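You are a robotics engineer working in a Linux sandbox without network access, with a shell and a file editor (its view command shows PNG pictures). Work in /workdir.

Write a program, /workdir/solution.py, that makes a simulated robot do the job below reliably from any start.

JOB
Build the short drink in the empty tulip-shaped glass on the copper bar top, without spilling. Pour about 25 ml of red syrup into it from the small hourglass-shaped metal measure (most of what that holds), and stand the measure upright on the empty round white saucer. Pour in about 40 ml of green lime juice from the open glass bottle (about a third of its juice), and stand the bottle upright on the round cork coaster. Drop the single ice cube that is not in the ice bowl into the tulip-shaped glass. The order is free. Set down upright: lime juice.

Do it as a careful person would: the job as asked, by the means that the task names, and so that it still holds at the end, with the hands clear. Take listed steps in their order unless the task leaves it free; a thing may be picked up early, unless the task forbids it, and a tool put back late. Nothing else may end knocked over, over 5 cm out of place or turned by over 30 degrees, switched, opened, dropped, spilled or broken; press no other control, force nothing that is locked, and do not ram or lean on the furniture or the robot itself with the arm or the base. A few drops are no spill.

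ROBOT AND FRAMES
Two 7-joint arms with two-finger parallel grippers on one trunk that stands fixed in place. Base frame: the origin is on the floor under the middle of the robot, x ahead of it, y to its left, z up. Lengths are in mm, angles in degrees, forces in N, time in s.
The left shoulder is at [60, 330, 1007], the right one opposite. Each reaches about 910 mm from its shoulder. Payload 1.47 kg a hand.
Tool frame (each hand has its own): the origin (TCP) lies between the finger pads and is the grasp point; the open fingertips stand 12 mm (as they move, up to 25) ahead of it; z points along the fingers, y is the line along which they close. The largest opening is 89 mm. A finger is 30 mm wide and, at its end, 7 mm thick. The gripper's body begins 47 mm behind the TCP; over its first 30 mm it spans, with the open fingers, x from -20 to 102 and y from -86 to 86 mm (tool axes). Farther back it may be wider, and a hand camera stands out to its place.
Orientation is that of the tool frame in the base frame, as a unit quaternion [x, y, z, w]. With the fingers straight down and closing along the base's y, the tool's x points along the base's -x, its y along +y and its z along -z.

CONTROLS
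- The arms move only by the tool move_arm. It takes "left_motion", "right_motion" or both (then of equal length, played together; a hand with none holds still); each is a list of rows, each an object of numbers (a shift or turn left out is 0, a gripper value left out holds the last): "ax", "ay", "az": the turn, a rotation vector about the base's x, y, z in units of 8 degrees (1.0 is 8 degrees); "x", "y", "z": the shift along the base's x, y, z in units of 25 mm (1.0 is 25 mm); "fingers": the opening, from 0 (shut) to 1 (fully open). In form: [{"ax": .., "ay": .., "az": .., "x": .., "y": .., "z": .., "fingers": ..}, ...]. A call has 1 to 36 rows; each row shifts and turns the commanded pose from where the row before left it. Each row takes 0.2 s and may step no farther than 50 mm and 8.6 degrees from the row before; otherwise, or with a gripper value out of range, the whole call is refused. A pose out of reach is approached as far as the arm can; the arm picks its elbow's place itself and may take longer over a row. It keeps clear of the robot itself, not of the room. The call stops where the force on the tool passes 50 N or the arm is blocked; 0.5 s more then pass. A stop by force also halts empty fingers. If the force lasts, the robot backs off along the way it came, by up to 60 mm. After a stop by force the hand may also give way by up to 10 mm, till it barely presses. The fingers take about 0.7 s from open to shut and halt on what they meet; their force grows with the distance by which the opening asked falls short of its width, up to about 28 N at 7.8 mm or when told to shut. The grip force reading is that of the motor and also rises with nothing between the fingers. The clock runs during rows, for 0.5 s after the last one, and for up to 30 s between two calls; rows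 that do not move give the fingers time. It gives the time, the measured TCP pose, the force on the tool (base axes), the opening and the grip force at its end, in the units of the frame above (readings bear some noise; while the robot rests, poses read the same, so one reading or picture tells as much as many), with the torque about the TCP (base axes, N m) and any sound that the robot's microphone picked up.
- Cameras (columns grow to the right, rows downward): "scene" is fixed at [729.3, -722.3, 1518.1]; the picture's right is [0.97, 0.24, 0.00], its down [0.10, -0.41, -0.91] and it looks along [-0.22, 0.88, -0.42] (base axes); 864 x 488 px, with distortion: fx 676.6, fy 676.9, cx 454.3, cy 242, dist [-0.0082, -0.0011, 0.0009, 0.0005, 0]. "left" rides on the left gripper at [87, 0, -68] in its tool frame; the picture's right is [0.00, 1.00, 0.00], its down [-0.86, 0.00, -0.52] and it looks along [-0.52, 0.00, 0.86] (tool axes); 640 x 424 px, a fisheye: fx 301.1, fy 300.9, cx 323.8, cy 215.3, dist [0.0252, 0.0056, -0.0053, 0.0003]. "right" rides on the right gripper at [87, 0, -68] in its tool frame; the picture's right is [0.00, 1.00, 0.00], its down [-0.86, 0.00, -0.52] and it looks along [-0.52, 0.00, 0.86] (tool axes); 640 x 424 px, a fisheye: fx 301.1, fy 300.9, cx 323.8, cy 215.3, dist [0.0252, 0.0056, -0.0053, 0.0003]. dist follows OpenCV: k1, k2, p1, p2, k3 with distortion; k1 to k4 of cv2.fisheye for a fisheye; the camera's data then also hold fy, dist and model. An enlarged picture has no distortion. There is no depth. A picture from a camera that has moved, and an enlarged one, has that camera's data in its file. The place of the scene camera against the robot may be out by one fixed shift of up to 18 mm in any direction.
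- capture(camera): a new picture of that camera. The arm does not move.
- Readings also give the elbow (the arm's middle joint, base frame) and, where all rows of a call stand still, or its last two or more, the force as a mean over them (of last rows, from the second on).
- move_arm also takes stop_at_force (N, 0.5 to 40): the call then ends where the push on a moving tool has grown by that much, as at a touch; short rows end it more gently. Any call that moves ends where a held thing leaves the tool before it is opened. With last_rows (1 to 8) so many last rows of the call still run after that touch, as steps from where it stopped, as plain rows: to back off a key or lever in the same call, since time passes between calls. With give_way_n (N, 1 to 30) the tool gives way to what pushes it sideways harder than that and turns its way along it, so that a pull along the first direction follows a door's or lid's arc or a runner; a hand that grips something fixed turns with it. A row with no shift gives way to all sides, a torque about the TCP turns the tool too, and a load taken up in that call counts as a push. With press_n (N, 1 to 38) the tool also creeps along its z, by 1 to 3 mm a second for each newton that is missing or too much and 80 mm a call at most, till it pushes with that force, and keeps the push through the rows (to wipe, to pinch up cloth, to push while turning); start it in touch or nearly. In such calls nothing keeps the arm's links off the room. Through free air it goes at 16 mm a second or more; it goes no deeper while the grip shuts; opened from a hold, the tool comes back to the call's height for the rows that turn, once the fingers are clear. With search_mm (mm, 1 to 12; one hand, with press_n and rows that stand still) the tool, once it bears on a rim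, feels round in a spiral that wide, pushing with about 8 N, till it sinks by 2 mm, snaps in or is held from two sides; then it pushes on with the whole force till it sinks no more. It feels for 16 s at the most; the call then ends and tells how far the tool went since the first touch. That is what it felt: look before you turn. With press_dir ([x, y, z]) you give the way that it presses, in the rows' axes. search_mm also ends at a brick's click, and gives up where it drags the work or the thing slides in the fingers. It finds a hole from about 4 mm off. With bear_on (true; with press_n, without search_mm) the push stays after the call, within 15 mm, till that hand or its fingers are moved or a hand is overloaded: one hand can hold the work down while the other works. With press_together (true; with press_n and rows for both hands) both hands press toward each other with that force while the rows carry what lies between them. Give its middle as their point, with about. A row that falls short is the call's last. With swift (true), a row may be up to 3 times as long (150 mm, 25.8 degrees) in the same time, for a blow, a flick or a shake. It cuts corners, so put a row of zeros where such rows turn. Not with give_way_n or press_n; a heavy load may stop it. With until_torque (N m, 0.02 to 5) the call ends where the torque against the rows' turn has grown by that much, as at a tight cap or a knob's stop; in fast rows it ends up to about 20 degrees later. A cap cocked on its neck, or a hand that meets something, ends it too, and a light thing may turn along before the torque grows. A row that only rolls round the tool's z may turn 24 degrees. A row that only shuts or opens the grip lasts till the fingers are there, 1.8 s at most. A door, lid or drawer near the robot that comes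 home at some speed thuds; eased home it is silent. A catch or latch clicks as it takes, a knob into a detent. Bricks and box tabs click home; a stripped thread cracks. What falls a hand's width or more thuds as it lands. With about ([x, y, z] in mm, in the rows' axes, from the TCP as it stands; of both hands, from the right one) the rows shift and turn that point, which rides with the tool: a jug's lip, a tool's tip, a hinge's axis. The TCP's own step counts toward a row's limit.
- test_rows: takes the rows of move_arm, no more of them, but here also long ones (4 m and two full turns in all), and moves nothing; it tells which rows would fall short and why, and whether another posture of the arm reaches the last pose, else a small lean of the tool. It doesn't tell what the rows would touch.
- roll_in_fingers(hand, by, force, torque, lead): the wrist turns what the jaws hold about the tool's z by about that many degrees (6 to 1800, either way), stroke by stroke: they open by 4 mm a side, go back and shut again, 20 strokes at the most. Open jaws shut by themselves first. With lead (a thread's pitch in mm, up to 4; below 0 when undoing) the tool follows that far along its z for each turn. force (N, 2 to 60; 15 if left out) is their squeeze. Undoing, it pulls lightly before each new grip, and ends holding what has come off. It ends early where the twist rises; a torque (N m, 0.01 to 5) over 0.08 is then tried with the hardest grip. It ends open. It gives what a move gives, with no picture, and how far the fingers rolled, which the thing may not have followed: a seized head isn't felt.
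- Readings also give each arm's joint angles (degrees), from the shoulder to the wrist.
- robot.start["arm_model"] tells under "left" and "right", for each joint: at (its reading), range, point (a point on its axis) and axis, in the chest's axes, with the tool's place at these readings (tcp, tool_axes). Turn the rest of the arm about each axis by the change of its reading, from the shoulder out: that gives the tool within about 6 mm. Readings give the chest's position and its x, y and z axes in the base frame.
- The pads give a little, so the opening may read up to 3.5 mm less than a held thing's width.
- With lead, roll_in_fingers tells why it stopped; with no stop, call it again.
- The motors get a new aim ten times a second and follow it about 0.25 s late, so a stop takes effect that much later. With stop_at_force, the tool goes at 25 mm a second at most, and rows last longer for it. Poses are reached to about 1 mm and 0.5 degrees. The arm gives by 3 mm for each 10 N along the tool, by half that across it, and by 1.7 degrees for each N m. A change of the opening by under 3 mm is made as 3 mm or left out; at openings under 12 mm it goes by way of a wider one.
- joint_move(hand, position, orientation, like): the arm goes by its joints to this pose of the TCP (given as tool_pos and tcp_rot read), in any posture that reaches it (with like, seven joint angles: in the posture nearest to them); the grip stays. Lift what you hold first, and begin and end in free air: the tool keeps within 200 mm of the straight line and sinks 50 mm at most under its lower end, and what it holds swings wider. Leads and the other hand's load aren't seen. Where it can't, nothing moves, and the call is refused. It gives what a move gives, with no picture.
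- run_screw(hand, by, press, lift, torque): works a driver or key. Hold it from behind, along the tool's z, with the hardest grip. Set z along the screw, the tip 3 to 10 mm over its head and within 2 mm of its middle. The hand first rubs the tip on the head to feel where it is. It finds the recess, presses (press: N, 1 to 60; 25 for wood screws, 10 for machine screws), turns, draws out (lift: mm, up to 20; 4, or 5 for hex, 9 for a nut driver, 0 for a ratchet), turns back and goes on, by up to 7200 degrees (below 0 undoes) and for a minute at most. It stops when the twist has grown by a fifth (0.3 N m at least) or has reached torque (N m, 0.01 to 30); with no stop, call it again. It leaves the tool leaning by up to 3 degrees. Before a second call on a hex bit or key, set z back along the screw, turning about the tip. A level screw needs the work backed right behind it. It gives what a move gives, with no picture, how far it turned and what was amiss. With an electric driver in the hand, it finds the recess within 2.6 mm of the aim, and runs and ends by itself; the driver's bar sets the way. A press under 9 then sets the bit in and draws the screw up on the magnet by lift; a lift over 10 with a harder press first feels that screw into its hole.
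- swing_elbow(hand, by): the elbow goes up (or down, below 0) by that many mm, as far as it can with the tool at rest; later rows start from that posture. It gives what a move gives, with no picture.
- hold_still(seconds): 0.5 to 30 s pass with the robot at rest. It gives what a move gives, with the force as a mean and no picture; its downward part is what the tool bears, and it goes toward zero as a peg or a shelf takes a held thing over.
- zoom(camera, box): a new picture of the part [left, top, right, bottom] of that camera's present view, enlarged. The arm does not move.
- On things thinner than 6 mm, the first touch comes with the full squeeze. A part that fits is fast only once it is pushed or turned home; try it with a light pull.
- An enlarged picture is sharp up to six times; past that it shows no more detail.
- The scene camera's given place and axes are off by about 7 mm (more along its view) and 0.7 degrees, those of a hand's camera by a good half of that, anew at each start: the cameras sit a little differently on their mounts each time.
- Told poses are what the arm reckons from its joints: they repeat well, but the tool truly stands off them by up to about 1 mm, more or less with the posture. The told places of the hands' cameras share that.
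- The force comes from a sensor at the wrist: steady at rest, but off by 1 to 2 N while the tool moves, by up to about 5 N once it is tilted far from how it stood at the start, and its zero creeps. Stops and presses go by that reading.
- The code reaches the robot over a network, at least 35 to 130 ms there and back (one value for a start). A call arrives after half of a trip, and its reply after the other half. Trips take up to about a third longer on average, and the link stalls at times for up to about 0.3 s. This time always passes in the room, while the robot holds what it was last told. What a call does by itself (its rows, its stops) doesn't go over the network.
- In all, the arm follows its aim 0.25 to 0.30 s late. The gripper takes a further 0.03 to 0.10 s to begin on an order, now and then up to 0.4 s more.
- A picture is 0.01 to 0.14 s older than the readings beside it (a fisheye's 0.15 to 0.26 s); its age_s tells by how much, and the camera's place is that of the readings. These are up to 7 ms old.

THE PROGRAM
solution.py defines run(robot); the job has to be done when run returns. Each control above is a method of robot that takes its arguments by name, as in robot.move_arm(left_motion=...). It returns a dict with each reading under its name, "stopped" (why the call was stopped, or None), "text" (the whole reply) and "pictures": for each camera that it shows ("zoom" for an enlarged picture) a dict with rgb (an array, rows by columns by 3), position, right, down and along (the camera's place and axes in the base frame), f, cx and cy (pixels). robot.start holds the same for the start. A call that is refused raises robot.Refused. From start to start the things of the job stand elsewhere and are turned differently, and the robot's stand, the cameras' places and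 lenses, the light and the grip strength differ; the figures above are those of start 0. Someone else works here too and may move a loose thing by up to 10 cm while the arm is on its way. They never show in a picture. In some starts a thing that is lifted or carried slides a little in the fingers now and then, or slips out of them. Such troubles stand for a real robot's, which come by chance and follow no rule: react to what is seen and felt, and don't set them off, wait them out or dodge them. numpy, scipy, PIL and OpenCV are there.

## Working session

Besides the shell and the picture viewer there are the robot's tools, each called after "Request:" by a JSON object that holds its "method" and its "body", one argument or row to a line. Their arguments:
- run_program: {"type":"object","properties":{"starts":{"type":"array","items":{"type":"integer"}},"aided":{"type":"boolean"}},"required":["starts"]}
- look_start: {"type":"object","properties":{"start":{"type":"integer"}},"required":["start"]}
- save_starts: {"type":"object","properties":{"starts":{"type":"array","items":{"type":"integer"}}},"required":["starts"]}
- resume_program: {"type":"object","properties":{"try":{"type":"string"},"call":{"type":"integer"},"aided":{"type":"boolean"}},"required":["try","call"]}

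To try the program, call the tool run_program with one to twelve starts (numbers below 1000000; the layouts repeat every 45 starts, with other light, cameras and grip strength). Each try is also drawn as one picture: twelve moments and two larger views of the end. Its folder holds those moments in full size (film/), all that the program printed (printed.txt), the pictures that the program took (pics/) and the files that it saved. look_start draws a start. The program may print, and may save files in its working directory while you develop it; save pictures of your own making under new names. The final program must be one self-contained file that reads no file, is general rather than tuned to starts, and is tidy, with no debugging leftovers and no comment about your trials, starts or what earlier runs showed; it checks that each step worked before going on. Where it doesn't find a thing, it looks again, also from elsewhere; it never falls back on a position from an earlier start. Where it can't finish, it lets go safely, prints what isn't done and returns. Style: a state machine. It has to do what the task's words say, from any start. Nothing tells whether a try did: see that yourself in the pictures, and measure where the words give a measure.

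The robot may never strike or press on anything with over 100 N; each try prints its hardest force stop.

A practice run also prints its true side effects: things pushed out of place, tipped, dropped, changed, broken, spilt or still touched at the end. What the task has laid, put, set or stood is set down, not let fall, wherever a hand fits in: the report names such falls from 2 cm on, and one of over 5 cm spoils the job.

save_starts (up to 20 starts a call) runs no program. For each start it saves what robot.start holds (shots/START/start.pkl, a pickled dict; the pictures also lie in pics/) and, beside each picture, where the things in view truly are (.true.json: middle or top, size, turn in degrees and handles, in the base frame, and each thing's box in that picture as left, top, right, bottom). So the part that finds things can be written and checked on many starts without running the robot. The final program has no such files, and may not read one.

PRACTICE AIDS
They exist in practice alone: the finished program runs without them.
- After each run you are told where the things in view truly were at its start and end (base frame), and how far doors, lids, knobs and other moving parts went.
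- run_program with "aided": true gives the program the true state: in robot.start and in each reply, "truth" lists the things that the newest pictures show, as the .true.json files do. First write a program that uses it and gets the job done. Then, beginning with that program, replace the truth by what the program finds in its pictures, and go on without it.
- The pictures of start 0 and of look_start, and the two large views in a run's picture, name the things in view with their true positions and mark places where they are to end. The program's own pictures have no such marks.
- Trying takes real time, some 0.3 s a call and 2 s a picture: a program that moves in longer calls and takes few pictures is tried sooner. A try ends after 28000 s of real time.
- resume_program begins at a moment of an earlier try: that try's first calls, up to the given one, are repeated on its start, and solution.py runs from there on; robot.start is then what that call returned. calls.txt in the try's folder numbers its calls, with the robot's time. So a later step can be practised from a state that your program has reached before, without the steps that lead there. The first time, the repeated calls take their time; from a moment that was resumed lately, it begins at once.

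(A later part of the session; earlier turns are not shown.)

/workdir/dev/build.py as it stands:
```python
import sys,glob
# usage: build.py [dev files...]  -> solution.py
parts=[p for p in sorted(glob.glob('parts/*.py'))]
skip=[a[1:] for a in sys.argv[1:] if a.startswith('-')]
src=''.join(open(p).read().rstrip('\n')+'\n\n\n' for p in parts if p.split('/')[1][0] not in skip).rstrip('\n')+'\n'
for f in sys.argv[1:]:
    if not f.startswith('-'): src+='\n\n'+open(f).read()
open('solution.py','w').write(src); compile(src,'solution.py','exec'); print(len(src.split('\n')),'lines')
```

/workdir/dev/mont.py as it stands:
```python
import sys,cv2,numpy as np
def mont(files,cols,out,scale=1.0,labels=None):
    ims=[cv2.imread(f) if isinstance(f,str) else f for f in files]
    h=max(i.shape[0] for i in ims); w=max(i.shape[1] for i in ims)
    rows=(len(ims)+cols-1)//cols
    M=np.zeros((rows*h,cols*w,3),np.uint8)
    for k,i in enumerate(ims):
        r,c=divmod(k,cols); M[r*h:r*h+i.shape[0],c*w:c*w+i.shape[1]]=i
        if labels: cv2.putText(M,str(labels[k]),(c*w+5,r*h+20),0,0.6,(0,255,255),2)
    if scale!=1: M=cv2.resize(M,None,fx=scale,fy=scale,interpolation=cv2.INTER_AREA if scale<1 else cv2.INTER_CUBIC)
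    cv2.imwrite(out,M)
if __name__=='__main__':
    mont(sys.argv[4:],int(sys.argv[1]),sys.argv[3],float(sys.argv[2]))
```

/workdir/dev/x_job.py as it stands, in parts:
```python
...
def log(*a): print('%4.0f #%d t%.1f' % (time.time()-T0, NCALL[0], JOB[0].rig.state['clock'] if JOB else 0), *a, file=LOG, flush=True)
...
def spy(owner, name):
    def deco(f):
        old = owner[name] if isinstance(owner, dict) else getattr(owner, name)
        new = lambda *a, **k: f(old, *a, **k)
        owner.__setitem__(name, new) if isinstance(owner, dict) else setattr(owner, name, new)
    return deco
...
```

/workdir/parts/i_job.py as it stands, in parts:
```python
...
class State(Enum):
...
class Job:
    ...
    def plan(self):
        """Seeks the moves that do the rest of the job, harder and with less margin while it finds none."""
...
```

Request:
{"method": "run_program", "body": {
  "starts": [100,101,102,103,104,105,106,107,108,109],
  "aided": false
}}

```text
start 100: the program ran to its end; ended at 416 s after 231 calls; force stops 0; side effects: none; picture: runs/051_start100/film.png
truly, at the start (base frame, mm): spirit measure middle [608.0, 60.0, 984.0], turned 95.0 degrees; tulip glass middle [417.0, 101.0, 995.0], turned 12.0 degrees; saucer middle [792.0, 334.0, 950.0], turned -151.0 degrees; lime juice bottle middle [562.0, 418.0, 1025.0], turned 107.0 degrees; coaster middle [845.0, 94.0, 943.0], turned 49.0 degrees; ice cube middle [389.0, 318.0, 952.0], turned 17.0 degrees; nozzle cap middle [525.0, -188.0, 1113.0], turned 90.0 degrees; juice cup middle [472.0, -82.0, 975.0], turned 90.0 degrees; mint sprig middle [438.0, 490.0, 1106.0], turned 64.0 degrees; hibiscus syrup bottle middle [525.0, -188.0, 1021.0], turned 90.0 degrees; cocktail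 strainer middle [418.0, -171.0, 947.0], turned 90.0 degrees; tin lid middle [666.0, -56.0, 1085.0], turned 118.0 degrees
truly, at the end (base frame, mm): spirit measure middle [784.0, 330.0, 990.0], turned -157.0 degrees; tulip glass middle [417.0, 101.0, 995.0], turned 12.0 degrees; saucer middle [792.0, 334.0, 950.0], turned -151.0 degrees; lime juice bottle middle [844.0, 93.0, 1030.0], turned 17.0 degrees; coaster middle [845.0, 94.0, 943.0], turned 49.0 degrees; nozzle cap middle [489.0, 586.0, 1113.0], turned 90.0 degrees; bottle cap middle [406.0, 616.0, 1106.0], turned 100.0 degrees; tin lid middle [627.0, 585.0, 1085.0], turned 59.0 degrees; mint sprig middle [438.0, 490.0, 1106.0], turned 64.0 degrees; steel straw middle [435.0, -680.0, 1043.0], turned 108.0 degrees; tea carafe middle [460.0, -560.0, 1065.0], turned 90.0 degrees; tea syrup bottle middle [489.0, 586.0, 1021.0], turned 90.0 degrees; glass bottle middle [406.0, 616.0, 1025.0], turned 100.0 degrees; straw pot middle [425.0, -695.0, 1002.0], turned 90.0 degrees; tea tin middle [627.0, 585.0, 1015.0], turned 59.0 degrees; ice cube middle [450.0, -846.0, 1007.0], turned 144.0 degrees
truly, parts that move: tea cupboard drawer slides from 0 (shut) to 475 (open) mm: 0 at the start, 0 to 0 on the way, 0 at the end

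start 101: the program ran to its end; ended at 675 s after 396 calls; force stops 0; side effects: none; picture: runs/051_start101/film.png
truly, at the start (base frame, mm): spirit measure middle [511.0, 298.0, 984.0], turned 129.0 degrees; tulip glass middle [524.0, 11.0, 995.0], turned 179.0 degrees; saucer middle [883.0, 271.0, 950.0], turned -46.0 degrees; lime juice bottle middle [597.0, 214.0, 1025.0], turned -174.0 degrees; coaster middle [653.0, 50.0, 943.0], turned -165.0 degrees; ice cube middle [512.0, 185.0, 952.0], turned 87.0 degrees; mint sprig middle [438.0, 390.0, 1106.0], turned 64.0 degrees; nozzle cap middle [525.0, -288.0, 1113.0], turned 90.0 degrees; juice cup middle [472.0, -182.0, 975.0], turned 90.0 degrees; bottle cap middle [406.0, 516.0, 1106.0], turned 100.0 degrees; long mocktail middle [438.0, 390.0, 1018.0], turned 90.0 degrees; hibiscus syrup bottle middle [525.0, -288.0, 1021.0], turned 90.0 degrees; tin lid middle [666.0, -156.0, 1085.0], turned 118.0 degrees; cocktail strainer middle [418.0, -271.0, 947.0], turned 90.0 degrees; nozzle cap middle [489.0, 486.0, 1113.0], turned 90.0 degrees
truly, at the end (base frame, mm): spirit measure middle [883.0, 272.0, 990.0], turned 140.0 degrees; tulip glass middle [524.0, 11.0, 995.0], turned 178.0 degrees; saucer middle [883.0, 271.0, 950.0], turned -46.0 degrees; lime juice bottle middle [650.0, 51.0, 1030.0], turned -172.0 degrees; coaster middle [653.0, 50.0, 943.0], turned -165.0 degrees; bottle cap middle [406.0, 516.0, 1106.0], turned 100.0 degrees; nozzle cap middle [489.0, 486.0, 1113.0], turned 90.0 degrees; tea carafe middle [460.0, -660.0, 1065.0], turned 90.0 degrees; steel straw middle [435.0, -780.0, 1043.0], turned 108.0 degrees; tin lid middle [627.0, 485.0, 1085.0],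 turned 59.0 degrees; steel straw middle [440.0, -788.0, 1043.0], turned -38.0 degrees; steel straw middle [415.0, -810.0, 1044.0], turned -144.0 degrees; shaker top middle [450.0, -535.0, 1004.0], turned 90.0 degrees; mint sprig middle [438.0, 390.0, 1106.0], turned 64.0 degrees; highball glass middle [630.0, -635.0, 1018.0], turned 90.0 degrees; tea syrup bottle middle [489.0, 486.0, 1021.0], turned 90.0 degrees
Setback in state POUR: the bottle has sunk in the fingers.

start 102: the program ran to its end; ended at 445 s after 241 calls; force stops 0; side effects: none; picture: runs/051_start102/film.png
truly, at the start (base frame, mm): spirit measure middle [436.0, 208.0, 984.0], turned 136.0 degrees; tulip glass middle [528.0, -23.0, 995.0], turned 50.0 degrees; saucer middle [797.0, 153.0, 950.0], turned -65.0 degrees; lime juice bottle middle [571.0, 303.0, 1025.0], turned 121.0 degrees; coaster middle [782.0, -51.0, 943.0], turned 80.0 degrees; ice cube middle [468.0, 121.0, 952.0], turned 175.0 degrees; mint sprig middle [438.0, 340.0, 1106.0], turned 64.0 degrees; long mocktail middle [438.0, 340.0, 1018.0], turned 90.0 degrees; bottle cap middle [406.0, 466.0, 1106.0], turned 100.0 degrees; nozzle cap middle [489.0, 436.0, 1113.0], turned 90.0 degrees; juice cup middle [472.0, -232.0, 975.0], turned 90.0 degrees; nozzle cap middle [525.0, -338.0, 1113.0], turned 90.0 degrees; tea syrup bottle middle [489.0, 436.0, 1021.0], turned 90.0 degrees; glass bottle middle [406.0, 466.0, 1025.0], turned 100.0 degrees; tin lid middle [627.0, 435.0, 1085.0], turned 59.0 degrees; tin lid middle [666.0, -206.0, 1085.0], turned 118.0 degrees
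truly, at the end (base frame, mm): spirit measure middle [798.0, 155.0, 990.0], turned 110.0 degrees; tulip glass middle [528.0, -23.0, 995.0], turned 50.0 degrees; saucer middle [797.0, 153.0, 950.0], turned -65.0 degrees; lime juice bottle middle [782.0, -49.0, 1030.0], turned 0.0 degrees; coaster middle [782.0, -51.0, 943.0], turned 80.0 degrees; bottle cap middle [406.0, 466.0, 1106.0], turned 100.0 degrees; tea carafe middle [460.0, -710.0, 1065.0], turned 90.0 degrees; nozzle cap middle [489.0, 436.0, 1113.0], turned 90.0 degrees; shaker top middle [450.0, -585.0, 1004.0], turned 90.0 degrees; steel straw middle [435.0, -830.0, 1043.0], turned 108.0 degrees; steel straw middle [440.0, -838.0, 1043.0], turned -38.0 degrees; tin lid middle [627.0, 435.0, 1085.0], turned 59.0 degrees; steel straw middle [414.0, -860.0, 1044.0], turned -144.0 degrees; highball glass middle [630.0, -685.0, 1018.0], turned 90.0 degrees; shaker tin middle [515.0, -470.0, 1027.0], turned 90.0 degrees; nozzle cap middle [525.0, -338.0, 1113.0], turned 90.0 degrees

start 103: the program ran to its end; ended at 613 s after 364 calls; force stops 0; side effects: none; picture: runs/051_start103/film.png
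truly, at the start (base frame, mm): spirit measure middle [471.0, 224.0, 984.0], turned 91.0 degrees; tulip glass middle [497.0, 137.0, 995.0], turned -89.0 degrees; saucer middle [904.0, 175.0, 950.0], turned 14.0 degrees; lime juice bottle middle [558.0, 381.0, 1025.0], turned 105.0 degrees; coaster middle [692.0, 178.0, 943.0], turned 172.0 degrees; ice cube middle [593.0, 238.0, 952.0], turned -74.0 degrees; mint sprig middle [438.0, 490.0, 1106.0], turned 64.0 degrees; nozzle cap middle [525.0, -188.0, 1113.0], turned 90.0 degrees; juice cup middle [472.0, -82.0, 975.0], turned 90.0 degrees; hibiscus syrup bottle middle [525.0, -188.0, 1021.0], turned 90.0 degrees; long mocktail middle [438.0, 490.0, 1018.0], turned 90.0 degrees; cocktail strainer middle [418.0, -171.0, 947.0], turned 90.0 degrees; tin lid middle [666.0, -56.0, 1085.0], turned 118.0 degrees; bottle cap middle [406.0, 616.0, 1106.0], turned 100.0 degrees; nozzle cap middle [489.0, 586.0, 1113.0], turned 90.0 degrees; tea tin middle [666.0, -56.0, 1015.0], turned 118.0 degrees
truly, at the end (base frame, mm): spirit measure middle [908.0, 175.0, 990.0], turned 56.0 degrees; tulip glass middle [564.0, 70.0, 995.0], turned -88.0 degrees; saucer middle [904.0, 175.0, 950.0], turned 14.0 degrees; lime juice bottle middle [695.0, 176.0, 1030.0], turned 48.0 degrees; coaster middle [692.0, 178.0, 943.0], turned 171.0 degrees; nozzle cap middle [489.0, 586.0, 1113.0], turned 90.0 degrees; bottle cap middle [406.0, 616.0, 1106.0], turned 100.0 degrees; tin lid middle [627.0, 585.0, 1085.0], turned 59.0 degrees; mint sprig middle [438.0, 490.0, 1106.0], turned 64.0 degrees; steel straw middle [440.0, -688.0, 1043.0], turned -38.0 degrees; steel straw middle [435.0, -680.0, 1043.0], turned 108.0 degrees; steel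 straw middle [414.0, -710.0, 1044.0], turned -144.0 degrees; tea carafe middle [460.0, -560.0, 1065.0], turned 90.0 degrees; tea syrup bottle middle [489.0, 586.0, 1021.0], turned 90.0 degrees; glass bottle middle [406.0, 616.0, 1025.0], turned 100.0 degrees; straw pot middle [425.0, -695.0, 1002.0], turned 90.0 degrees
Setback in state POUR: the glass is not seen where it was.

start 104: the program ran to its end; ended at 421 s after 235 calls; force stops 0; side effects: none; picture: runs/051_start104/film.png
truly, at the start (base frame, mm): spirit measure middle [646.0, -30.0, 984.0], turned -64.0 degrees; tulip glass middle [524.0, 82.0, 995.0], turned -35.0 degrees; saucer middle [812.0, 188.0, 950.0], turned -7.0 degrees; lime juice bottle middle [423.0, 232.0, 1025.0], turned -121.0 degrees; coaster middle [847.0, 28.0, 943.0], turned -95.0 degrees; ice cube middle [382.0, -120.0, 952.0], turned -73.0 degrees; nozzle cap middle [525.0, -288.0, 1113.0], turned 90.0 degrees; mint sprig middle [438.0, 390.0, 1106.0], turned 64.0 degrees; hibiscus syrup bottle middle [525.0, -288.0, 1021.0], turned 90.0 degrees; shaker tin middle [515.0, -420.0, 1027.0], turned 90.0 degrees; cocktail strainer middle [418.0, -271.0, 947.0], turned 90.0 degrees; long mocktail middle [438.0, 390.0, 1018.0], turned 90.0 degrees; shaker top middle [450.0, -535.0, 1004.0], turned 90.0 degrees; juice cup middle [472.0, -182.0, 975.0], turned 90.0 degrees; bottle cap middle [406.0, 516.0, 1106.0], turned 100.0 degrees; nozzle cap middle [489.0, 486.0, 1113.0], turned 90.0 degrees
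truly, at the end (base frame, mm): spirit measure middle [813.0, 188.0, 990.0], turned -44.0 degrees; tulip glass middle [524.0, 82.0, 995.0], turned -35.0 degrees; saucer middle [812.0, 188.0, 950.0], turned -6.0 degrees; lime juice bottle middle [848.0, 27.0, 1030.0], turned -176.0 degrees; coaster middle [847.0, 28.0, 943.0], turned -95.0 degrees; ice cube middle [520.0, 77.0, 972.0], turned -38.0 degrees; bottle cap middle [406.0, 516.0, 1106.0], turned 100.0 degrees; nozzle cap middle [489.0, 486.0, 1113.0], turned 90.0 degrees; tea carafe middle [460.0, -660.0, 1065.0], turned 90.0 degrees; tin lid middle [627.0, 485.0, 1085.0], turned 59.0 degrees; steel straw middle [435.0, -780.0, 1043.0], turned 108.0 degrees; steel straw middle [440.0, -788.0, 1043.0], turned -38.0 degrees; steel straw middle [414.0, -810.0, 1044.0], turned -144.0 degrees; mint sprig middle [438.0, 390.0, 1106.0], turned 64.0 degrees; shaker top middle [450.0, -535.0, 1004.0], turned 90.0 degrees; highball glass middle [630.0, -635.0, 1018.0], turned 90.0 degrees

start 105: the program ran to its end; ended at 397 s after 229 calls; force stops 0; side effects: none; picture: runs/051_start105/film.png
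truly, at the start (base frame, mm): spirit measure middle [612.0, 333.0, 984.0], turned 158.0 degrees; tulip glass middle [559.0, 95.0, 995.0], turned -157.0 degrees; saucer middle [756.0, 224.0, 950.0], turned 150.0 degrees; lime juice bottle middle [403.0, 16.0, 1025.0], turned 136.0 degrees; coaster middle [762.0, 26.0, 943.0], turned -73.0 degrees; ice cube middle [474.0, 114.0, 952.0], turned -111.0 degrees; mint sprig middle [438.0, 390.0, 1106.0], turned 64.0 degrees; nozzle cap middle [525.0, -288.0, 1113.0], turned 90.0 degrees; juice cup middle [472.0, -182.0, 975.0], turned 90.0 degrees; hibiscus syrup bottle middle [525.0, -288.0, 1021.0], turned 90.0 degrees; tin lid middle [666.0, -156.0, 1085.0], turned 118.0 degrees; cocktail strainer middle [418.0, -271.0, 947.0], turned 90.0 degrees; bottle cap middle [406.0, 516.0, 1106.0], turned 100.0 degrees; long mocktail middle [438.0, 390.0, 1018.0], turned 90.0 degrees; nozzle cap middle [489.0, 486.0, 1113.0], turned 90.0 degrees; tea tin middle [666.0, -156.0, 1015.0], turned 118.0 degrees
truly, at the end (base frame, mm): spirit measure middle [757.0, 223.0, 990.0], turned 130.0 degrees; tulip glass middle [559.0, 95.0, 995.0], turned -157.0 degrees; saucer middle [756.0, 224.0, 950.0], turned 150.0 degrees; lime juice bottle middle [765.0, 27.0, 1030.0], turned 112.0 degrees; coaster middle [762.0, 26.0, 943.0], turned -73.0 degrees; ice cube middle [562.0, 91.0, 972.0], turned -108.0 degrees; bottle cap middle [406.0, 516.0, 1106.0], turned 100.0 degrees; nozzle cap middle [489.0, 486.0, 1113.0], turned 90.0 degrees; tea carafe middle [460.0, -660.0, 1065.0], turned 90.0 degrees; tin lid middle [627.0, 485.0, 1085.0], turned 59.0 degrees; steel straw middle [435.0, -780.0, 1043.0], turned 108.0 degrees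; steel straw middle [440.0, -788.0, 1043.0], turned -38.0 degrees; steel straw middle [414.0, -810.0, 1044.0], turned -144.0 degrees; shaker top middle [450.0, -535.0, 1004.0], turned 90.0 degrees; mint sprig middle [438.0, 390.0, 1106.0], turned 64.0 degrees; highball glass middle [630.0, -635.0, 1018.0], turned 90.0 degrees

start 106: the program ran to its end; ended at 398 s after 236 calls; force stops 0; side effects: none; picture: runs/051_start106/film.png
truly, at the start (base frame, mm): spirit measure middle [562.0, 211.0, 984.0], turned -135.0 degrees; tulip glass middle [487.0, -58.0, 995.0], turned -65.0 degrees; saucer middle [866.0, 36.0, 950.0], turned -127.0 degrees; lime juice bottle middle [570.0, 314.0, 1025.0], turned 63.0 degrees; coaster middle [663.0, 102.0, 943.0], turned -105.0 degrees; ice cube middle [567.0, 76.0, 952.0], turned 136.0 degrees; mint sprig middle [438.0, 390.0, 1106.0], turned 64.0 degrees; long mocktail middle [438.0, 390.0, 1018.0], turned 90.0 degrees; bottle cap middle [406.0, 516.0, 1106.0], turned 100.0 degrees; nozzle cap middle [489.0, 486.0, 1113.0], turned 90.0 degrees; nozzle cap middle [525.0, -288.0, 1113.0], turned 90.0 degrees; juice cup middle [472.0, -182.0, 975.0], turned 90.0 degrees; glass bottle middle [406.0, 516.0, 1025.0], turned 100.0 degrees; tea syrup bottle middle [489.0, 486.0, 1021.0], turned 90.0 degrees; hibiscus syrup bottle middle [525.0, -288.0, 1021.0], turned 90.0 degrees; tin lid middle [666.0, -156.0, 1085.0], turned 118.0 degrees
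truly, at the end (base frame, mm): spirit measure middle [865.0, 34.0, 990.0], turned -153.0 degrees; tulip glass middle [487.0, -58.0, 995.0], turned -65.0 degrees; saucer middle [866.0, 36.0, 950.0], turned -127.0 degrees; lime juice bottle middle [665.0, 100.0, 1030.0], turned -18.0 degrees; coaster middle [663.0, 102.0, 943.0], turned -105.0 degrees; ice cube middle [484.0, -60.0, 970.0], turned 137.0 degrees; bottle cap middle [406.0, 516.0, 1106.0], turned 100.0 degrees; nozzle cap middle [489.0, 486.0, 1113.0], turned 90.0 degrees; tea carafe middle [460.0, -660.0, 1065.0], turned 90.0 degrees; tin lid middle [627.0, 485.0, 1085.0], turned 59.0 degrees; steel straw middle [435.0, -780.0, 1043.0], turned 108.0 degrees; steel straw middle [440.0, -788.0, 1043.0], turned -38.0 degrees; steel straw middle [415.0, -810.0, 1044.0], turned -144.0 degrees; mint sprig middle [438.0, 390.0, 1106.0], turned 64.0 degrees; shaker top middle [450.0, -535.0, 1004.0], turned 90.0 degrees; highball glass middle [630.0, -635.0, 1018.0], turned 90.0 degrees

start 107: the program ran to its end; ended at 450 s after 254 calls; force stops 0; side effects: none; picture: runs/051_start107/film.png
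truly, at the start (base frame, mm): spirit measure middle [569.0, 242.0, 984.0], turned -23.0 degrees; tulip glass middle [744.0, -3.0, 995.0], turned 101.0 degrees; saucer middle [758.0, 222.0, 950.0], turned 7.0 degrees; lime juice bottle middle [590.0, 77.0, 1025.0], turned -82.0 degrees; coaster middle [911.0, -55.0, 943.0], turned -95.0 degrees; ice cube middle [767.0, -87.0, 952.0], turned -161.0 degrees; nozzle cap middle [675.0, -338.0, 1113.0], turned 90.0 degrees; juice cup middle [622.0, -232.0, 975.0], turned 90.0 degrees; mint sprig middle [588.0, 340.0, 1106.0], turned 64.0 degrees; cocktail strainer middle [568.0, -321.0, 947.0], turned 90.0 degrees; hibiscus syrup bottle middle [675.0, -338.0, 1021.0], turned 90.0 degrees
truly, at the end (base frame, mm): spirit measure middle [757.0, 222.0, 990.0], turned -43.0 degrees; tulip glass middle [744.0, -3.0, 995.0], turned 101.0 degrees; saucer middle [758.0, 222.0, 950.0], turned 7.0 degrees; lime juice bottle middle [908.0, -53.0, 1030.0], turned -92.0 degrees; coaster middle [911.0, -55.0, 943.0], turned -95.0 degrees; ice cube middle [742.0, -5.0, 971.0], turned -153.0 degrees; bottle cap middle [556.0, 466.0, 1106.0], turned 100.0 degrees; tea carafe middle [610.0, -710.0, 1065.0], turned 90.0 degrees; nozzle cap middle [639.0, 436.0, 1113.0], turned 90.0 degrees; steel straw middle [585.0, -830.0, 1043.0], turned 108.0 degrees; shaker top middle [600.0, -585.0, 1004.0], turned 90.0 degrees; steel straw middle [590.0, -838.0, 1043.0], turned -38.0 degrees; steel straw middle [564.0, -860.0, 1044.0], turned -144.0 degrees; glass bottle middle [556.0, 466.0, 1025.0], turned 100.0 degrees; straw pot middle [575.0, -845.0, 1002.0], turned 90.0 degrees; mint sprig middle [588.0, 340.0, 1106.0], turned 64.0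 degrees

start 108: the program ran to its end; ended at 786 s after 482 calls; force stops 0; side effects: mint was pushed out of place; picture: runs/051_start108/film.png
truly, at the start (base frame, mm): spirit measure middle [691.0, 17.0, 984.0], turned -40.0 degrees; tulip glass middle [455.0, 48.0, 995.0], turned -134.0 degrees; saucer middle [886.0, 225.0, 950.0], turned 49.0 degrees; lime juice bottle middle [462.0, 170.0, 1025.0], turned -50.0 degrees; coaster middle [840.0, -3.0, 943.0], turned -178.0 degrees; ice cube middle [401.0, -138.0, 952.0], turned -30.0 degrees; mint sprig middle [438.0, 340.0, 1106.0], turned 64.0 degrees; long mocktail middle [438.0, 340.0, 1018.0], turned 90.0 degrees; bottle cap middle [406.0, 466.0, 1106.0], turned 100.0 degrees; nozzle cap middle [489.0, 436.0, 1113.0], turned 90.0 degrees; nozzle cap middle [525.0, -338.0, 1113.0], turned 90.0 degrees; juice cup middle [472.0, -232.0, 975.0], turned 90.0 degrees; glass bottle middle [406.0, 466.0, 1025.0], turned 100.0 degrees; tea syrup bottle middle [489.0, 436.0, 1021.0], turned 90.0 degrees; hibiscus syrup bottle middle [525.0, -338.0, 1021.0], turned 90.0 degrees; cocktail strainer middle [418.0, -321.0, 947.0], turned 90.0 degrees
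truly, at the end (base frame, mm): spirit measure middle [885.0, 226.0, 990.0], turned -74.0 degrees; tulip glass middle [455.0, 48.0, 995.0], turned -134.0 degrees; saucer middle [886.0, 225.0, 950.0], turned 49.0 degrees; lime juice bottle middle [842.0, -2.0, 1030.0], turned -144.0 degrees; coaster middle [840.0, -3.0, 943.0], turned -178.0 degrees; bottle cap middle [406.0, 466.0, 1106.0], turned 100.0 degrees; tea carafe middle [460.0, -710.0, 1065.0], turned 90.0 degrees; nozzle cap middle [489.0, 436.0, 1113.0], turned 90.0 degrees; shaker top middle [450.0, -585.0, 1004.0], turned 90.0 degrees; steel straw middle [435.0, -830.0, 1043.0], turned 108.0 degrees; steel straw middle [440.0, -838.0, 1043.0], turned -38.0 degrees; tin lid middle [627.0, 435.0, 1085.0], turned 59.0 degrees; steel straw middle [415.0, -860.0, 1044.0], turned -144.0 degrees; highball glass middle [630.0, -685.0, 1018.0], turned 90.0 degrees; shaker tin middle [515.0, -470.0, 1027.0], turned 90.0 degrees; lime middle [495.0, 591.0, 968.0], turned 93.0 degrees
Setback in state DELIVER: the left arm did not get through: stopped in row 21 (left hand): the arm was blocked (forearm on something outside); the commanded pose is now the measured one.
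Setback in state TAKE: the bottle is not seen where it was.

start 109: the program ran to its end; ended at 453 s after 249 calls; force stops 0; side effects: none; picture: runs/051_start109/film.png
truly, at the start (base frame, mm): spirit measure middle [579.0, 361.0, 984.0], turned -156.0 degrees; tulip glass middle [393.0, 20.0, 995.0], turned 34.0 degrees; saucer middle [869.0, 358.0, 950.0], turned -108.0 degrees; lime juice bottle middle [439.0, 234.0, 1025.0], turned 51.0 degrees; coaster middle [708.0, 162.0, 943.0], turned 52.0 degrees; ice cube middle [577.0, 129.0, 952.0], turned -1.0 degrees; nozzle cap middle [525.0, -238.0, 1113.0], turned 90.0 degrees; mint sprig middle [438.0, 440.0, 1106.0], turned 64.0 degrees; shaker tin middle [515.0, -370.0, 1027.0], turned 90.0 degrees; shaker top middle [450.0, -485.0, 1004.0], turned 90.0 degrees; hibiscus syrup bottle middle [525.0, -238.0, 1021.0], turned 90.0 degrees; cocktail strainer middle [418.0, -221.0, 947.0], turned 90.0 degrees; long mocktail middle [438.0, 440.0, 1018.0], turned 90.0 degrees; juice cup middle [472.0, -132.0, 975.0], turned 90.0 degrees; bottle cap middle [406.0, 566.0, 1106.0], turned 100.0 degrees; tea carafe middle [460.0, -610.0, 1065.0], turned 90.0 degrees
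truly, at the end (base frame, mm): spirit measure middle [864.0, 360.0, 990.0], turned 144.0 degrees; tulip glass middle [393.0, 20.0, 995.0], turned 34.0 degrees; saucer middle [869.0, 358.0, 950.0], turned -108.0 degrees; lime juice bottle middle [710.0, 167.0, 1030.0], turned 58.0 degrees; coaster middle [708.0, 162.0, 943.0], turned 52.0 degrees; ice cube middle [387.0, 23.0, 971.0], turned 7.0 degrees; nozzle cap middle [489.0, 536.0, 1113.0], turned 90.0 degrees; bottle cap middle [406.0, 566.0, 1106.0], turned 100.0 degrees; tin lid middle [627.0, 535.0, 1085.0], turned 59.0 degrees; steel straw middle [435.0, -730.0, 1043.0], turned 108.0 degrees; steel straw middle [440.0, -738.0, 1043.0], turned -38.0 degrees; tea carafe middle [460.0, -610.0, 1065.0], turned 90.0 degrees; mint sprig middle [438.0, 440.0, 1106.0], turned 64.0 degrees; steel straw middle [414.0, -760.0, 1044.0], turned -144.0 degrees; tea syrup bottle middle [489.0, 536.0, 1021.0], turned 90.0 degrees; glass bottle middle [406.0, 566.0, 1025.0], turned 100.0 degrees
```

View /workdir/runs/051_start108/film.png

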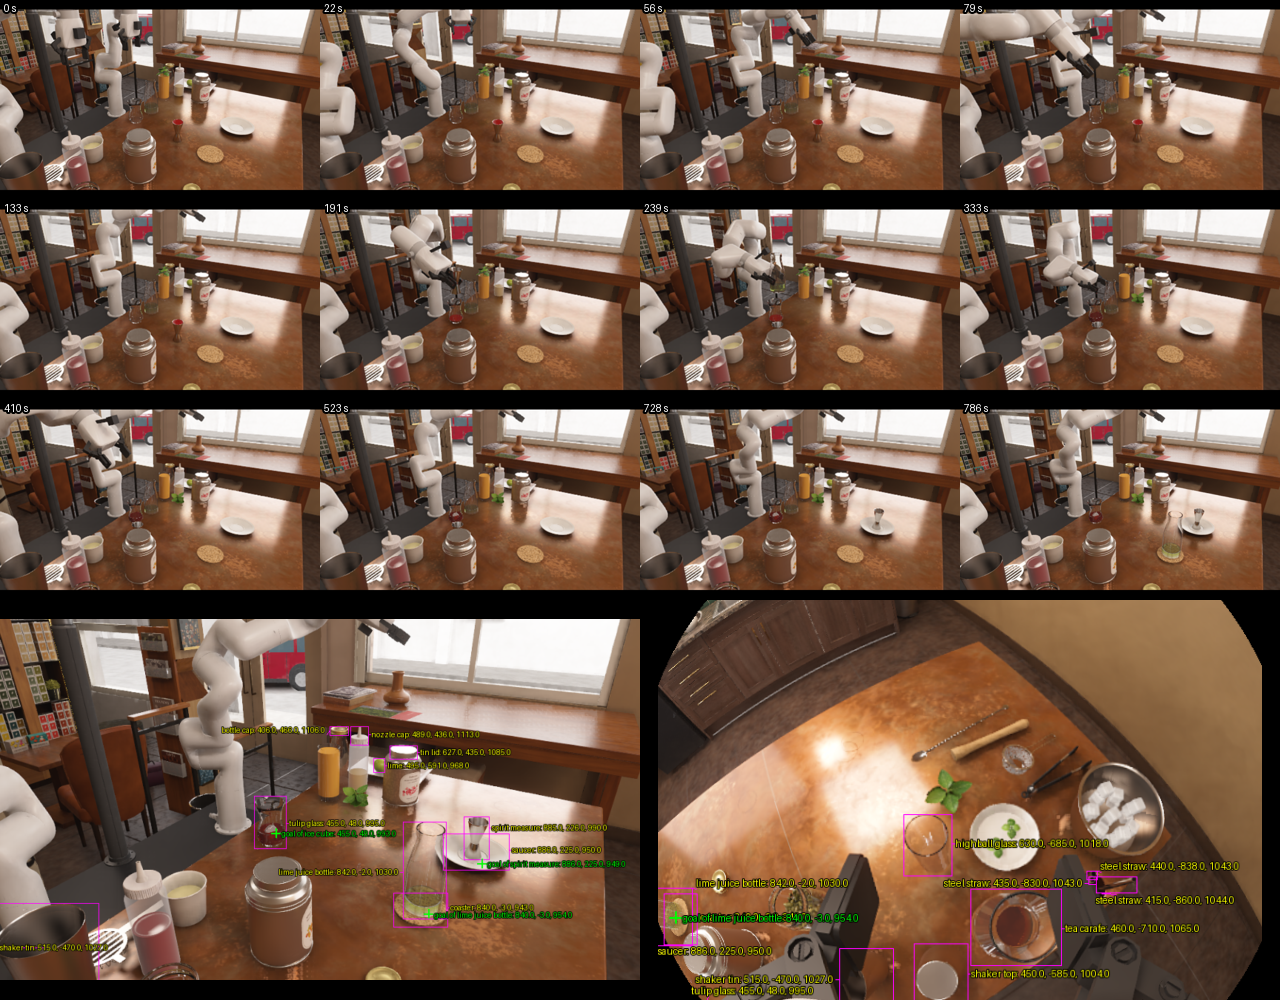

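```bash
cd /workdir/runs/051_start108; ls; ls film; ls pics | wc -l; cat printed.txt; grep -n -i -E "block|stopp" calls.txt | head; sed -n 140,215p calls.txt | cut -c1-200
```

```text
calls.txt
film
film.png
pics
printed.txt
solution.py
00_0s.png
01_22s.png
02_56s.png
03_79s.png
04_133s.png
05_191s.png
06_239s.png
07_333s.png
08_410s.png
09_523s.png
10_728s.png
11_786s.png
212
Setback in state DELIVER: the left arm did not get through: stopped in row 21 (left hand): the arm was blocked (forearm on something outside); the commanded pose is now the measured one.
Setback in state TAKE: the bottle is not seen where it was.
140 223.4 s capture
141 226.0 s move_arm
142 228.6 s move_arm
143 230.4 s move_arm
144 234.9 s move_arm
145 237.5 s move_arm
146 239.4 s move_arm
147 242.1 s joint_move
148 243.4 s joint_move
149 245.5 s joint_move
150 247.1 s hold_still
151 247.1 s zoom
152 247.3 s zoom
153 253.0 s move_arm
154 253.0 s zoom
155 255.7 s move_arm
156 258.8 s hold_still
157 260.1 s move_arm
158 260.2 s zoom
159 263.1 s move_arm
160 266.1 s hold_still
161 267.7 s move_arm
162 267.8 s zoom
163 270.9 s move_arm
164 273.9 s hold_still
165 275.5 s move_arm
166 275.6 s zoom
167 279.1 s move_arm
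168 282.1 s hold_still
169 283.7 s move_arm
170 283.7 s zoom
171 287.1 s move_arm
172 290.2 s hold_still
173 291.8 s move_arm
174 291.8 s zoom
175 296.4 s move_arm
176 298.3 s joint_move
177 299.9 s joint_move
178 301.6 s joint_move
179 303.3 s move_arm
180 308.3 s move_arm
181 309.9 s hold_still
182 314.9 s move_arm
183 316.9 s move_arm
184 318.8 s move_arm
185 320.8 s move_arm
186 324.0 s move_arm
187 328.4 s move_arm
188 330.0 s move_arm
189 332.5 s move_arm
190 334.0 s joint_move
191 335.5 s joint_move
192 336.9 s joint_move
193 339.0 s joint_move
194 340.4 s joint_move
195 341.5 s hold_still
196 341.5 s capture
197 342.6 s hold_still
198 342.6 s capture
199 344.6 s joint_move
200 346.7 s joint_move
201 348.0 s joint_move
202 349.2 s joint_move
203 350.2 s hold_still
204 350.3 s capture
205 352.1 s joint_move
206 353.4 s joint_move
207 354.6 s joint_move
208 355.6 s hold_still
209 355.7 s capture
210 357.5 s joint_move
211 358.5 s hold_still
212 358.6 s capture
213 360.4 s joint_move
214 361.7 s joint_move
215 362.8 s joint_move
```

```bash
cd /workdir; cat dev/x_job.py; echo ------; cat dev/x_from.py; echo ------; cat dev/env.py; echo -----; cat /tmp/sm.py; ls dev
```

```text
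import pickle, sys, time, traceback
NAMES = {'glass':'tulip glass','measure':'spirit measure','bottle':'lime juice bottle','cube':'ice cube','coaster':'coaster','saucer':'saucer'}
LOG = open('log.txt', 'w'); T0 = time.time(); NCALL = [0]; TRUTH = {}; SHOTS = []; JOB = []; STEPS = []
np.set_printoptions(precision=1, suppress=True, linewidth=200)
def log(*a): print('%4.0f #%d t%.1f' % (time.time()-T0, NCALL[0], JOB[0].rig.state['clock'] if JOB else 0), *a, file=LOG, flush=True)
def foot_of(n):
    t = TRUTH.get(NAMES[n]); return None if t is None else np.r_[t['centre'][:2], t['foot_top_z'][0]]
def note_truth(r):
    for t in r.get('truth', []):
        key = t['name'] if t['name'] in NAMES.values() else (t['name'], round(t['centre'][0], -1), round(t['centre'][1], -1))
        if key == 'ice cube' and t['centre'][2] > 975 and t['centre'][1] < -700: continue
        held = NAMES[JOB[0].hold.name] if JOB and JOB[0].hold else None
        if key in NAMES.values() and key in TRUTH and np.linalg.norm(np.subtract(t['centre'], TRUTH[key]['centre'])) > 2.5 and key not in (held, 'ice cube'): log('   MOVED', key, TRUTH[key]['centre'], t['centre'])
        TRUTH[key] = t
def spy(owner, name):
    def deco(f):
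        old = owner[name] if isinstance(owner, dict) else getattr(owner, name)
        new = lambda *a, **k: f(old, *a, **k)
        owner.__setitem__(name, new) if isinstance(owner, dict) else setattr(owner, name, new)
    return deco
G = run.__globals__
@spy(Rig, 'call')
def _(old, self, control, **k):
    try: r = old(self, control, **k)
    except Trouble as e: log('   refused', str(e)[:160]); raise
    note_truth(r); NCALL[0] += 1
    JOINTS.append((NCALL[0], control, k, {h: (self.joints(h), *self.pose(h), self.opening(h), self.state[h+'_gripper_force']) for h in HANDS}))
    extra = [x for x in r['text'].split('\n') if x and not x.startswith(('right_', 'chest', 'left_', 'clock', 'left joints allow', 'right joints allow')) and control not in ('capture', 'zoom')]
    extra = [x[:130] for x in extra if 'as much as was asked' not in x]
    if extra: log('   ', control, extra)
    return r
@spy(Rig, 'joint_step')
def _(old, self, hand, q):
    q0 = self.joints(hand); off = old(self, hand, q); STEPS.append((hand, q0, q, self.joints(hand), off))
    if off > 25: log('   step', hand, 'to', np.degrees(q), 'got', np.degrees(self.joints(hand)), 'off %.0f' % off)
    return off
@spy(Scout, 'view')
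def _(old, self, hand, picture):
    v = old(self, hand, picture); h = JOB[0].hold
    SHOTS.append(dict(picture, hand=hand, state=STATE[0], call=NCALL[0], clock=self.rig.state['clock'], balls=v.balls, poses={s: self.rig.pose(s) for s in HANDS},
        truth={k: TRUTH.get(n) for k, n in NAMES.items()}, hold=h and (h.name, h.hand, {k: h.plan[k][0] for k in ('foot', 'pitch') if len(h.plan)})))
    return v
@spy(Scout, 'aim')
def _(old, self, hand, eye, *a):
    ok = old(self, hand, eye, *a)
    if not ok: log('   no aim', hand, eye)
    return ok
@spy(Scout, 'watch')
def _(old, self, hand, targets, room, balls, outlines):
    old(self, hand, targets, room, balls, outlines); p, R = self.rig.pose(hand); eye = p+R@CAMERA_AT; d = eye-targets.mean(0)
    log('   watch', hand, 'away %.0f elev %.0f from %.0f hidden %.2f' % (np.linalg.norm(d), np.degrees(np.arcsin(unit(d)[2])), bearing(d), hidden_share(eye[None], targets, room, balls)[0]))
@spy(G, 'fit_standing')
def _(old, views, name, foot, *a, **k):
    r = old(views, name, foot, *a, **k)
    if k.get('reach', 0) > 10 and not (STATE[0] == 'pour' and sys._getframe(3).f_code.co_name == 'poured' and r[2] > 0.22): log('   confirm', name, 'match %.2f' % r[2], 'off', (r[0]-foot)[:2], 'err', None if foot_of(name) is None else (r[0]-foot_of(name))[:2])
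    return r
@spy(G, 'fit_sunk')
def _(old, view, name, foot):
    r = old(view, name, foot); t = TRUTH.get(NAMES[name])
    log('   sunk %.1f' % r, *(() if t is None else ('true %.1f' % (foot[2]+SHAPES[name].height/2-t['centre'][2]),)))
    return r
@spy(Gauge, 'poured')
def _(old, self, view):
    z0 = self.level; r = old(self, view); h = JOB[0].hold; R = JOB[0].rig.pose(h.hand)[1]
    log('   level %.1f -> %.1f, poured %.1f ml, was due %.1f' % (z0, self.level, r, JOB[0].to_pour[h.name]))
    return r
@spy(Rig, 'play')
def _(old, self, hand, places, rots, **k):
    arm = self.arms[hand]; q0 = self.joints(hand); r = old(self, hand, places, rots, **k)
    if not r:
        q = arm.follow(q0[None], np.array(places)[None], np.array(rots)[None])[0][0, -1]; d = np.linalg.norm(arm.forward(q)[0]-arm.forward(self.joints(hand))[0], axis=1).max()
        if d > 20: log('   drift %.0f from' % d, np.degrees(q0).round(), 'thought', np.degrees(q).round(), 'got', np.degrees(self.joints(hand)).round())
    return r
def in_hand(tag):
    h = JOB[0].hold; t = TRUTH.get(NAMES[h.name]); p, R = JOB[0].rig.pose(h.hand); up = tool_axes(0.0, h.plan['pitch'][0])[2]
    if t: log('   in hand', tag, 'tilt', t['tilt'], 'middle off', (t['centre']-p)@R-h.plan['foot'][0]-up*SHAPES[h.name].height/2, 'w %.1f F %.0f' % (JOB[0].rig.opening(h.hand), JOB[0].rig.state[h.hand+'_gripper_force']))
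@spy(G, 'cube_share')
def _(old, *a):
    r = old(*a); log('   cube share %.2f' % r); return r
TOPS = []
@spy(G, 'drink_top')
def _(old, *a):
    r = old(*a); TOPS.append(r)
    if STATE[0] == 'drop' and len(TOPS) > 1: log('   top changed %.2f, pale before %.2f after %.2f' % (np.mean(np.abs(r-TOPS[-2]).max(1) > 0.2), *(np.mean(t[:, 1] > np.percentile(t[:, 1], 20)+0.5) for t in TOPS[-2:])))
    return r
@spy(Sweep, 'find')
def _(old, self, name, *a):
    r = old(self, name, *a); log('   find', name, r and r[0], 'err', None if r is None or foot_of(name) is None else (r[0]-foot_of(name))[:2]); return r
@spy(Sweep, 'clutter')
def _(old, self, things):
    H = old(self, things); HEIGHTS[0] = H.astype(np.uint16); np.save('heights%d.npy' % NCALL[0], H.astype(np.float16)); return H
@spy(G, 'plan_moves')
def _(old, *a):
    mv = old(*a); pickle.dump((a[1].things, a[1].cube_yaw, a[2:5]), open('plan%d.pkl' % NCALL[0], 'wb'))
    log('   plan', ' | '.join(f"{m.name[0]}{m.hand[0].upper()}{'P' if m.pours else ''}>{'S' if m.spot is None else m.spot[:2].astype(int)} w{m.plan['width'][0]:.0f} p{m.plan['pitch'][0]:.0f} c{m.plan['cost'][0]:.1f}" for m in mv or [])); return mv
@spy(Rig, 'lower')
def _(old, self, hand, place, rot):
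    old(self, hand, place, rot); log('   lowered', self.pose(hand)[0]-place)
STATE = ['']; HEIGHTS = [None]; SNAPS = {}; JOINTS = []
def plain(b): return None if b is None else {k: np.array(v) for k, v in b.items()}
def snapshot(job, state):
    h = job.hold
    SNAPS[NCALL[0]] = pickle.dumps(dict(state=state, heights=HEIGHTS[0], room=job.room and (job.room.things, job.room.cube_yaw), errors=job.scout.errors, rests=job.scout.rests,
        job={k: v for k, v in vars(job).items() if k not in ('rig', 'scout', 'room', 'moves', 'hold', 'survey')},
        moves=[(m.name, m.pours, m.spot, m.hand, plain(m.plan)) for m in job.moves or []],
        hold=h and {k: plain(v) if k in ('plan', 'hint') else v for k, v in vars(h).items() if k not in ('rig', 'scout', 'room')}))
    pickle.dump(SNAPS, open('snaps.pkl', 'wb'))
def _state(name):
    @spy(Job, name)
    def _(old, self):
        snapshot(self, name); STATE[0] = name; h = self.hold; log(name.upper(), *((h.name, h.hand, 'width %.1f' % self.rig.opening(h.hand)) if h else ()))
        try: return old(self)
        except Trouble as e: log('  TROUBLE', e); raise
for _s in State:
    if _s is not State.DONE: _state(_s.name.lower())
def run(robot):
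    job = MAKE(robot); JOB.append(job); note_truth(robot.start)
    try:
        job.run(); log('END', job.to_pour, job.to_stand); EXTRA(job)
    except Exception: log(traceback.format_exc()[-900:]); raise
    finally:
        pickle.dump((SHOTS, job.scout.errors, TRUTH, STEPS), open('shots.pkl', 'wb')); pickle.dump(JOINTS, open('joints.pkl', 'wb'))
def EXTRA(job): pass
def MAKE(robot): return Job(robot)
------
def MAKE(robot):
    d = '/workdir/runs/' + FROM[0]; n = FROM[1]; start = int(FROM[0].split('start')[1]); NCALL[0] = n
    robot.start = {**pickle.load(open(f'/workdir/shots/{start}/start.pkl', 'rb')), **robot.hold_still(seconds=0.5), 'pictures': pickle.load(open(f'/workdir/shots/{start}/start.pkl', 'rb'))['pictures']}
    job = Job(robot)
    try: s = pickle.loads(pickle.load(open(d + '/snaps.pkl', 'rb'))[n])
    except FileNotFoundError:
        things, yaw, (_, to_pour, to_stand) = pickle.load(open(d + f'/plan{n}.pkl', 'rb'))
        s = dict(state='plan', heights=np.load(d + f'/heights{n}.npy'), room=(things, yaw), errors=pickle.load(open(d + '/shots.pkl', 'rb'))[1],
                 rests={h: job.rig.joints(h) for h in HANDS}, job=dict(to_pour=to_pour, to_stand=to_stand), moves=[], hold=None)
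    HEIGHTS[0] = s['heights']; vars(job).update(s['job']); job.scout.errors, job.scout.rests = s['errors'], s['rests']
    job.room = s['room'] and Room(Room.field_of(s['heights'].astype(np.float32)), *s['room'])
    job.moves = [Move(*m[:4], Batch(m[4])) for m in s['moves']]
    if s['hold']:
        job.hold = Hold.__new__(Hold); vars(job.hold).update({k: Batch(v) if k in ('plan', 'hint') and v else v for k, v in s['hold'].items()}, rig=job.rig, scout=job.scout, room=job.room)
    first = [State[s['state'].upper()]]; survey = job.survey
    job.survey = lambda: first.pop() if first else survey()
    return job
------
import pickle,sys,time,glob; sys.path.insert(0,'/workdir/dev')
for f in sorted(glob.glob('/workdir/parts/*.py')): exec(compile(open(f).read(),f,'exec'))
from mont import mont
np.set_printoptions(precision=1,suppress=True,linewidth=180)
NAMES={'glass':'tulip glass','measure':'spirit measure','bottle':'lime juice bottle','cube':'ice cube','coaster':'coaster','saucer':'saucer'}
def shots(run): return pickle.load(open(f'/workdir/runs/{run}/shots.pkl','rb'))
def surveyed(run): return pickle.load(open(f'/workdir/runs/{run}/survey.pkl','rb'))
def true_heights(T,m=3):
    H=np.zeros((len(Room.GRID[0]),len(Room.GRID[1])))
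    for k,t in T.items():
        if isinstance(k,tuple) and t.get('foot_top_z',[0,0])[1]>TABLE:
            c=t['centre']; r=max(t['size'][:2])/2
            H=np.maximum(H,(t['foot_top_z'][1]-TABLE)*(np.hypot(Room.GRID[0][:,None]-c[0],Room.GRID[1]-c[1])<r+m))
    return H
def true_things(T): return {k:np.r_[T[v]['centre'][:2],T[v]['foot_top_z'][0]] for k,v in NAMES.items()}
_ARMS={}
def arms_of(st):
    if not _ARMS: _ARMS.update({h:Arm(st['arm_model'][h],np.array(st['chest position']),np.random.default_rng(0)) for h in HANDS})
    return _ARMS
def to_view(s,arms):
    balls=[]
    for h in HANDS:
        c,r,_,_=arms[h].body(s['joints'][h],s.get('openings',{}).get(h,89.))
        if h==s['hand']:
            p,R=s['pose']; hb,hr=hand_balls(s.get('openings',{}).get(h,89.)); c[len(Arm.LINKS):]=p+hb@R.T
            keep=np.ones(len(r),bool); keep[len(Arm.LINKS):len(Arm.LINKS)+2]=False; c,r=c[keep],r[keep]
        balls.append(np.c_[c,r+2])
    return View(s,s['hand'],np.concatenate(balls))
def load_views(run):
    views,T,st=surveyed(run); arms=arms_of(st)
    return [to_view(s,arms) for s in views],T,st
import os
def calibrated(run):
    V,T,st=load_views(run); f=f'/workdir/runs/{run}/mount.pkl'
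    if not os.path.exists(f): pickle.dump(mount_errors(V),open(f,'wb'))
    E=pickle.load(open(f,'rb'))
    return [v.mount(E[v.camera]) for v in V],T,st,E
def job_shots(run):
    S,E,T,ST=pickle.load(open(f'/workdir/runs/{run}/shots.pkl','rb')); return S,E,T,ST
def job_view(s,E): return View(s,s['hand'],s['balls']).mount(E[s['hand']])
def true_foot(s,n): t=s['truth'][n]; return np.r_[t['centre'][:2],t['foot_top_z'][0]]
def scatter(x,y,c,lx='',ly='',size=560):
    im=np.full((size,size,3),255,np.uint8); x0,x1,y0,y1=x.min(),x.max(),y.min(),y.max()
    cols=cv2.applyColorMap(np.clip(c*255,0,255).astype(np.uint8)[:,None],cv2.COLORMAP_TURBO)[:,0]
    for i in np.argsort(c): cv2.circle(im,(int(20+(x[i]-x0)/(x1-x0)*(size-40)),int(size-20-(y[i]-y0)/(y1-y0)*(size-50))),3,cols[i].tolist(),-1)
    cv2.putText(im,f'{lx} {x0:.0f}..{x1:.0f}  {ly} {y0:.0f}..{y1:.0f}',(5,16),0,0.55,(0,0,0),1); cv2.rectangle(im,(0,0),(size-1,size-1),(0,0,0)); return im
-----
import sys,glob,re
for d in sorted(glob.glob(f'/workdir/runs/{sys.argv[1]}_*'),key=lambda d:int(d.split('start')[1])):
    L=open(d+'/log.txt').read().split('\n'); print('==',d.split('start')[1],L[-2][:5],'s')
    rises=[]; 
    for l in L:
        if re.search('plan |TROUBLE|MOVED|drift|step |cube share|Trace|Error|refused',l): print('  ',l[:190])
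        m=re.search(r'level (\S+) -> (\S+), poured (\S+)',l)
        if m: rises.append(m.group(3) if m.group(1)!='0.0' else '['+m.group(3)+']')
    j=[float(r) for r in rises if r[0]!='[']
    print('   rises',*rises,'| elev',*[l.split('elev')[1].split()[0]+'/'+l.split()[-1] for l in L if ' watch ' in l],'| sunk',*[l.split('sunk')[1] for l in L if '  sunk' in l],'| top',*[l.split('changed')[1][:5] for l in L if 'top changed' in l],'| min match',min([float(re.search(r'match (\S+)',l).group(1)) for l in L if 'confirm' in l] or [0]),
      '| tilt',*[l.split('tilt')[1].split()[0] for l in L if 'in hand' in l and 'tilt' in l])
base.py
build.py
cam.py
carve.py
carve2.py
crop.py
draw.py
env.py
hull.py
ikfit.py
kin.py
last.sh
lay.py
lay2.py
links.pkl
mont.py
nullfit.py
nullfit2.py
offjob.py
offplan.py
offreal.py
p.py
shots.py
solution_clean_v1.py
static.py
x_common.py
x_e1.py
x_e2.py
x_e3.py
x_exp.py
x_from.py
x_hand.py
x_inj.py
x_inj2.py
x_job.py
x_null.py
x_pour.py
x_resume1.py
x_shoot.py
```

View /workdir/runs/051_start108/film/07_333s.png

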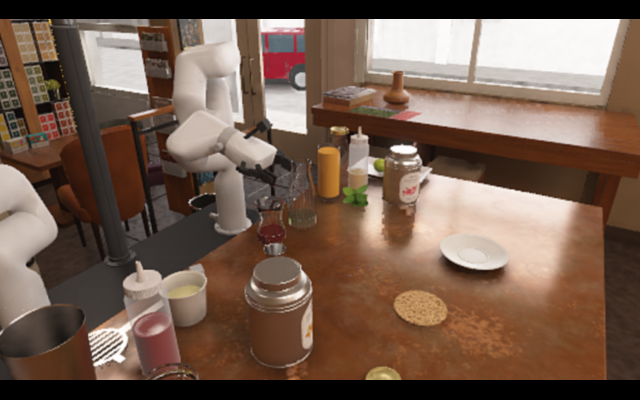

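```bash
cd /workdir; cat > dev/x_stop.py <<'EOF'
@spy(Job, 'recover')
def _(old, self):
    old(self); return State.DONE
@spy(Hold, 'carry')
def _(old, self, step):
    log('   carry', step, 'feet', self.plan[step+'_feet'][0].round().tolist(), 'yaws', self.plan[step+'_yaws'][0], 'cost', self.plan['cost'])
    return old(self, step)
EOF
python3 dev/build.py dev/x_job.py dev/x_stop.py
```

```text
2079 lines
```

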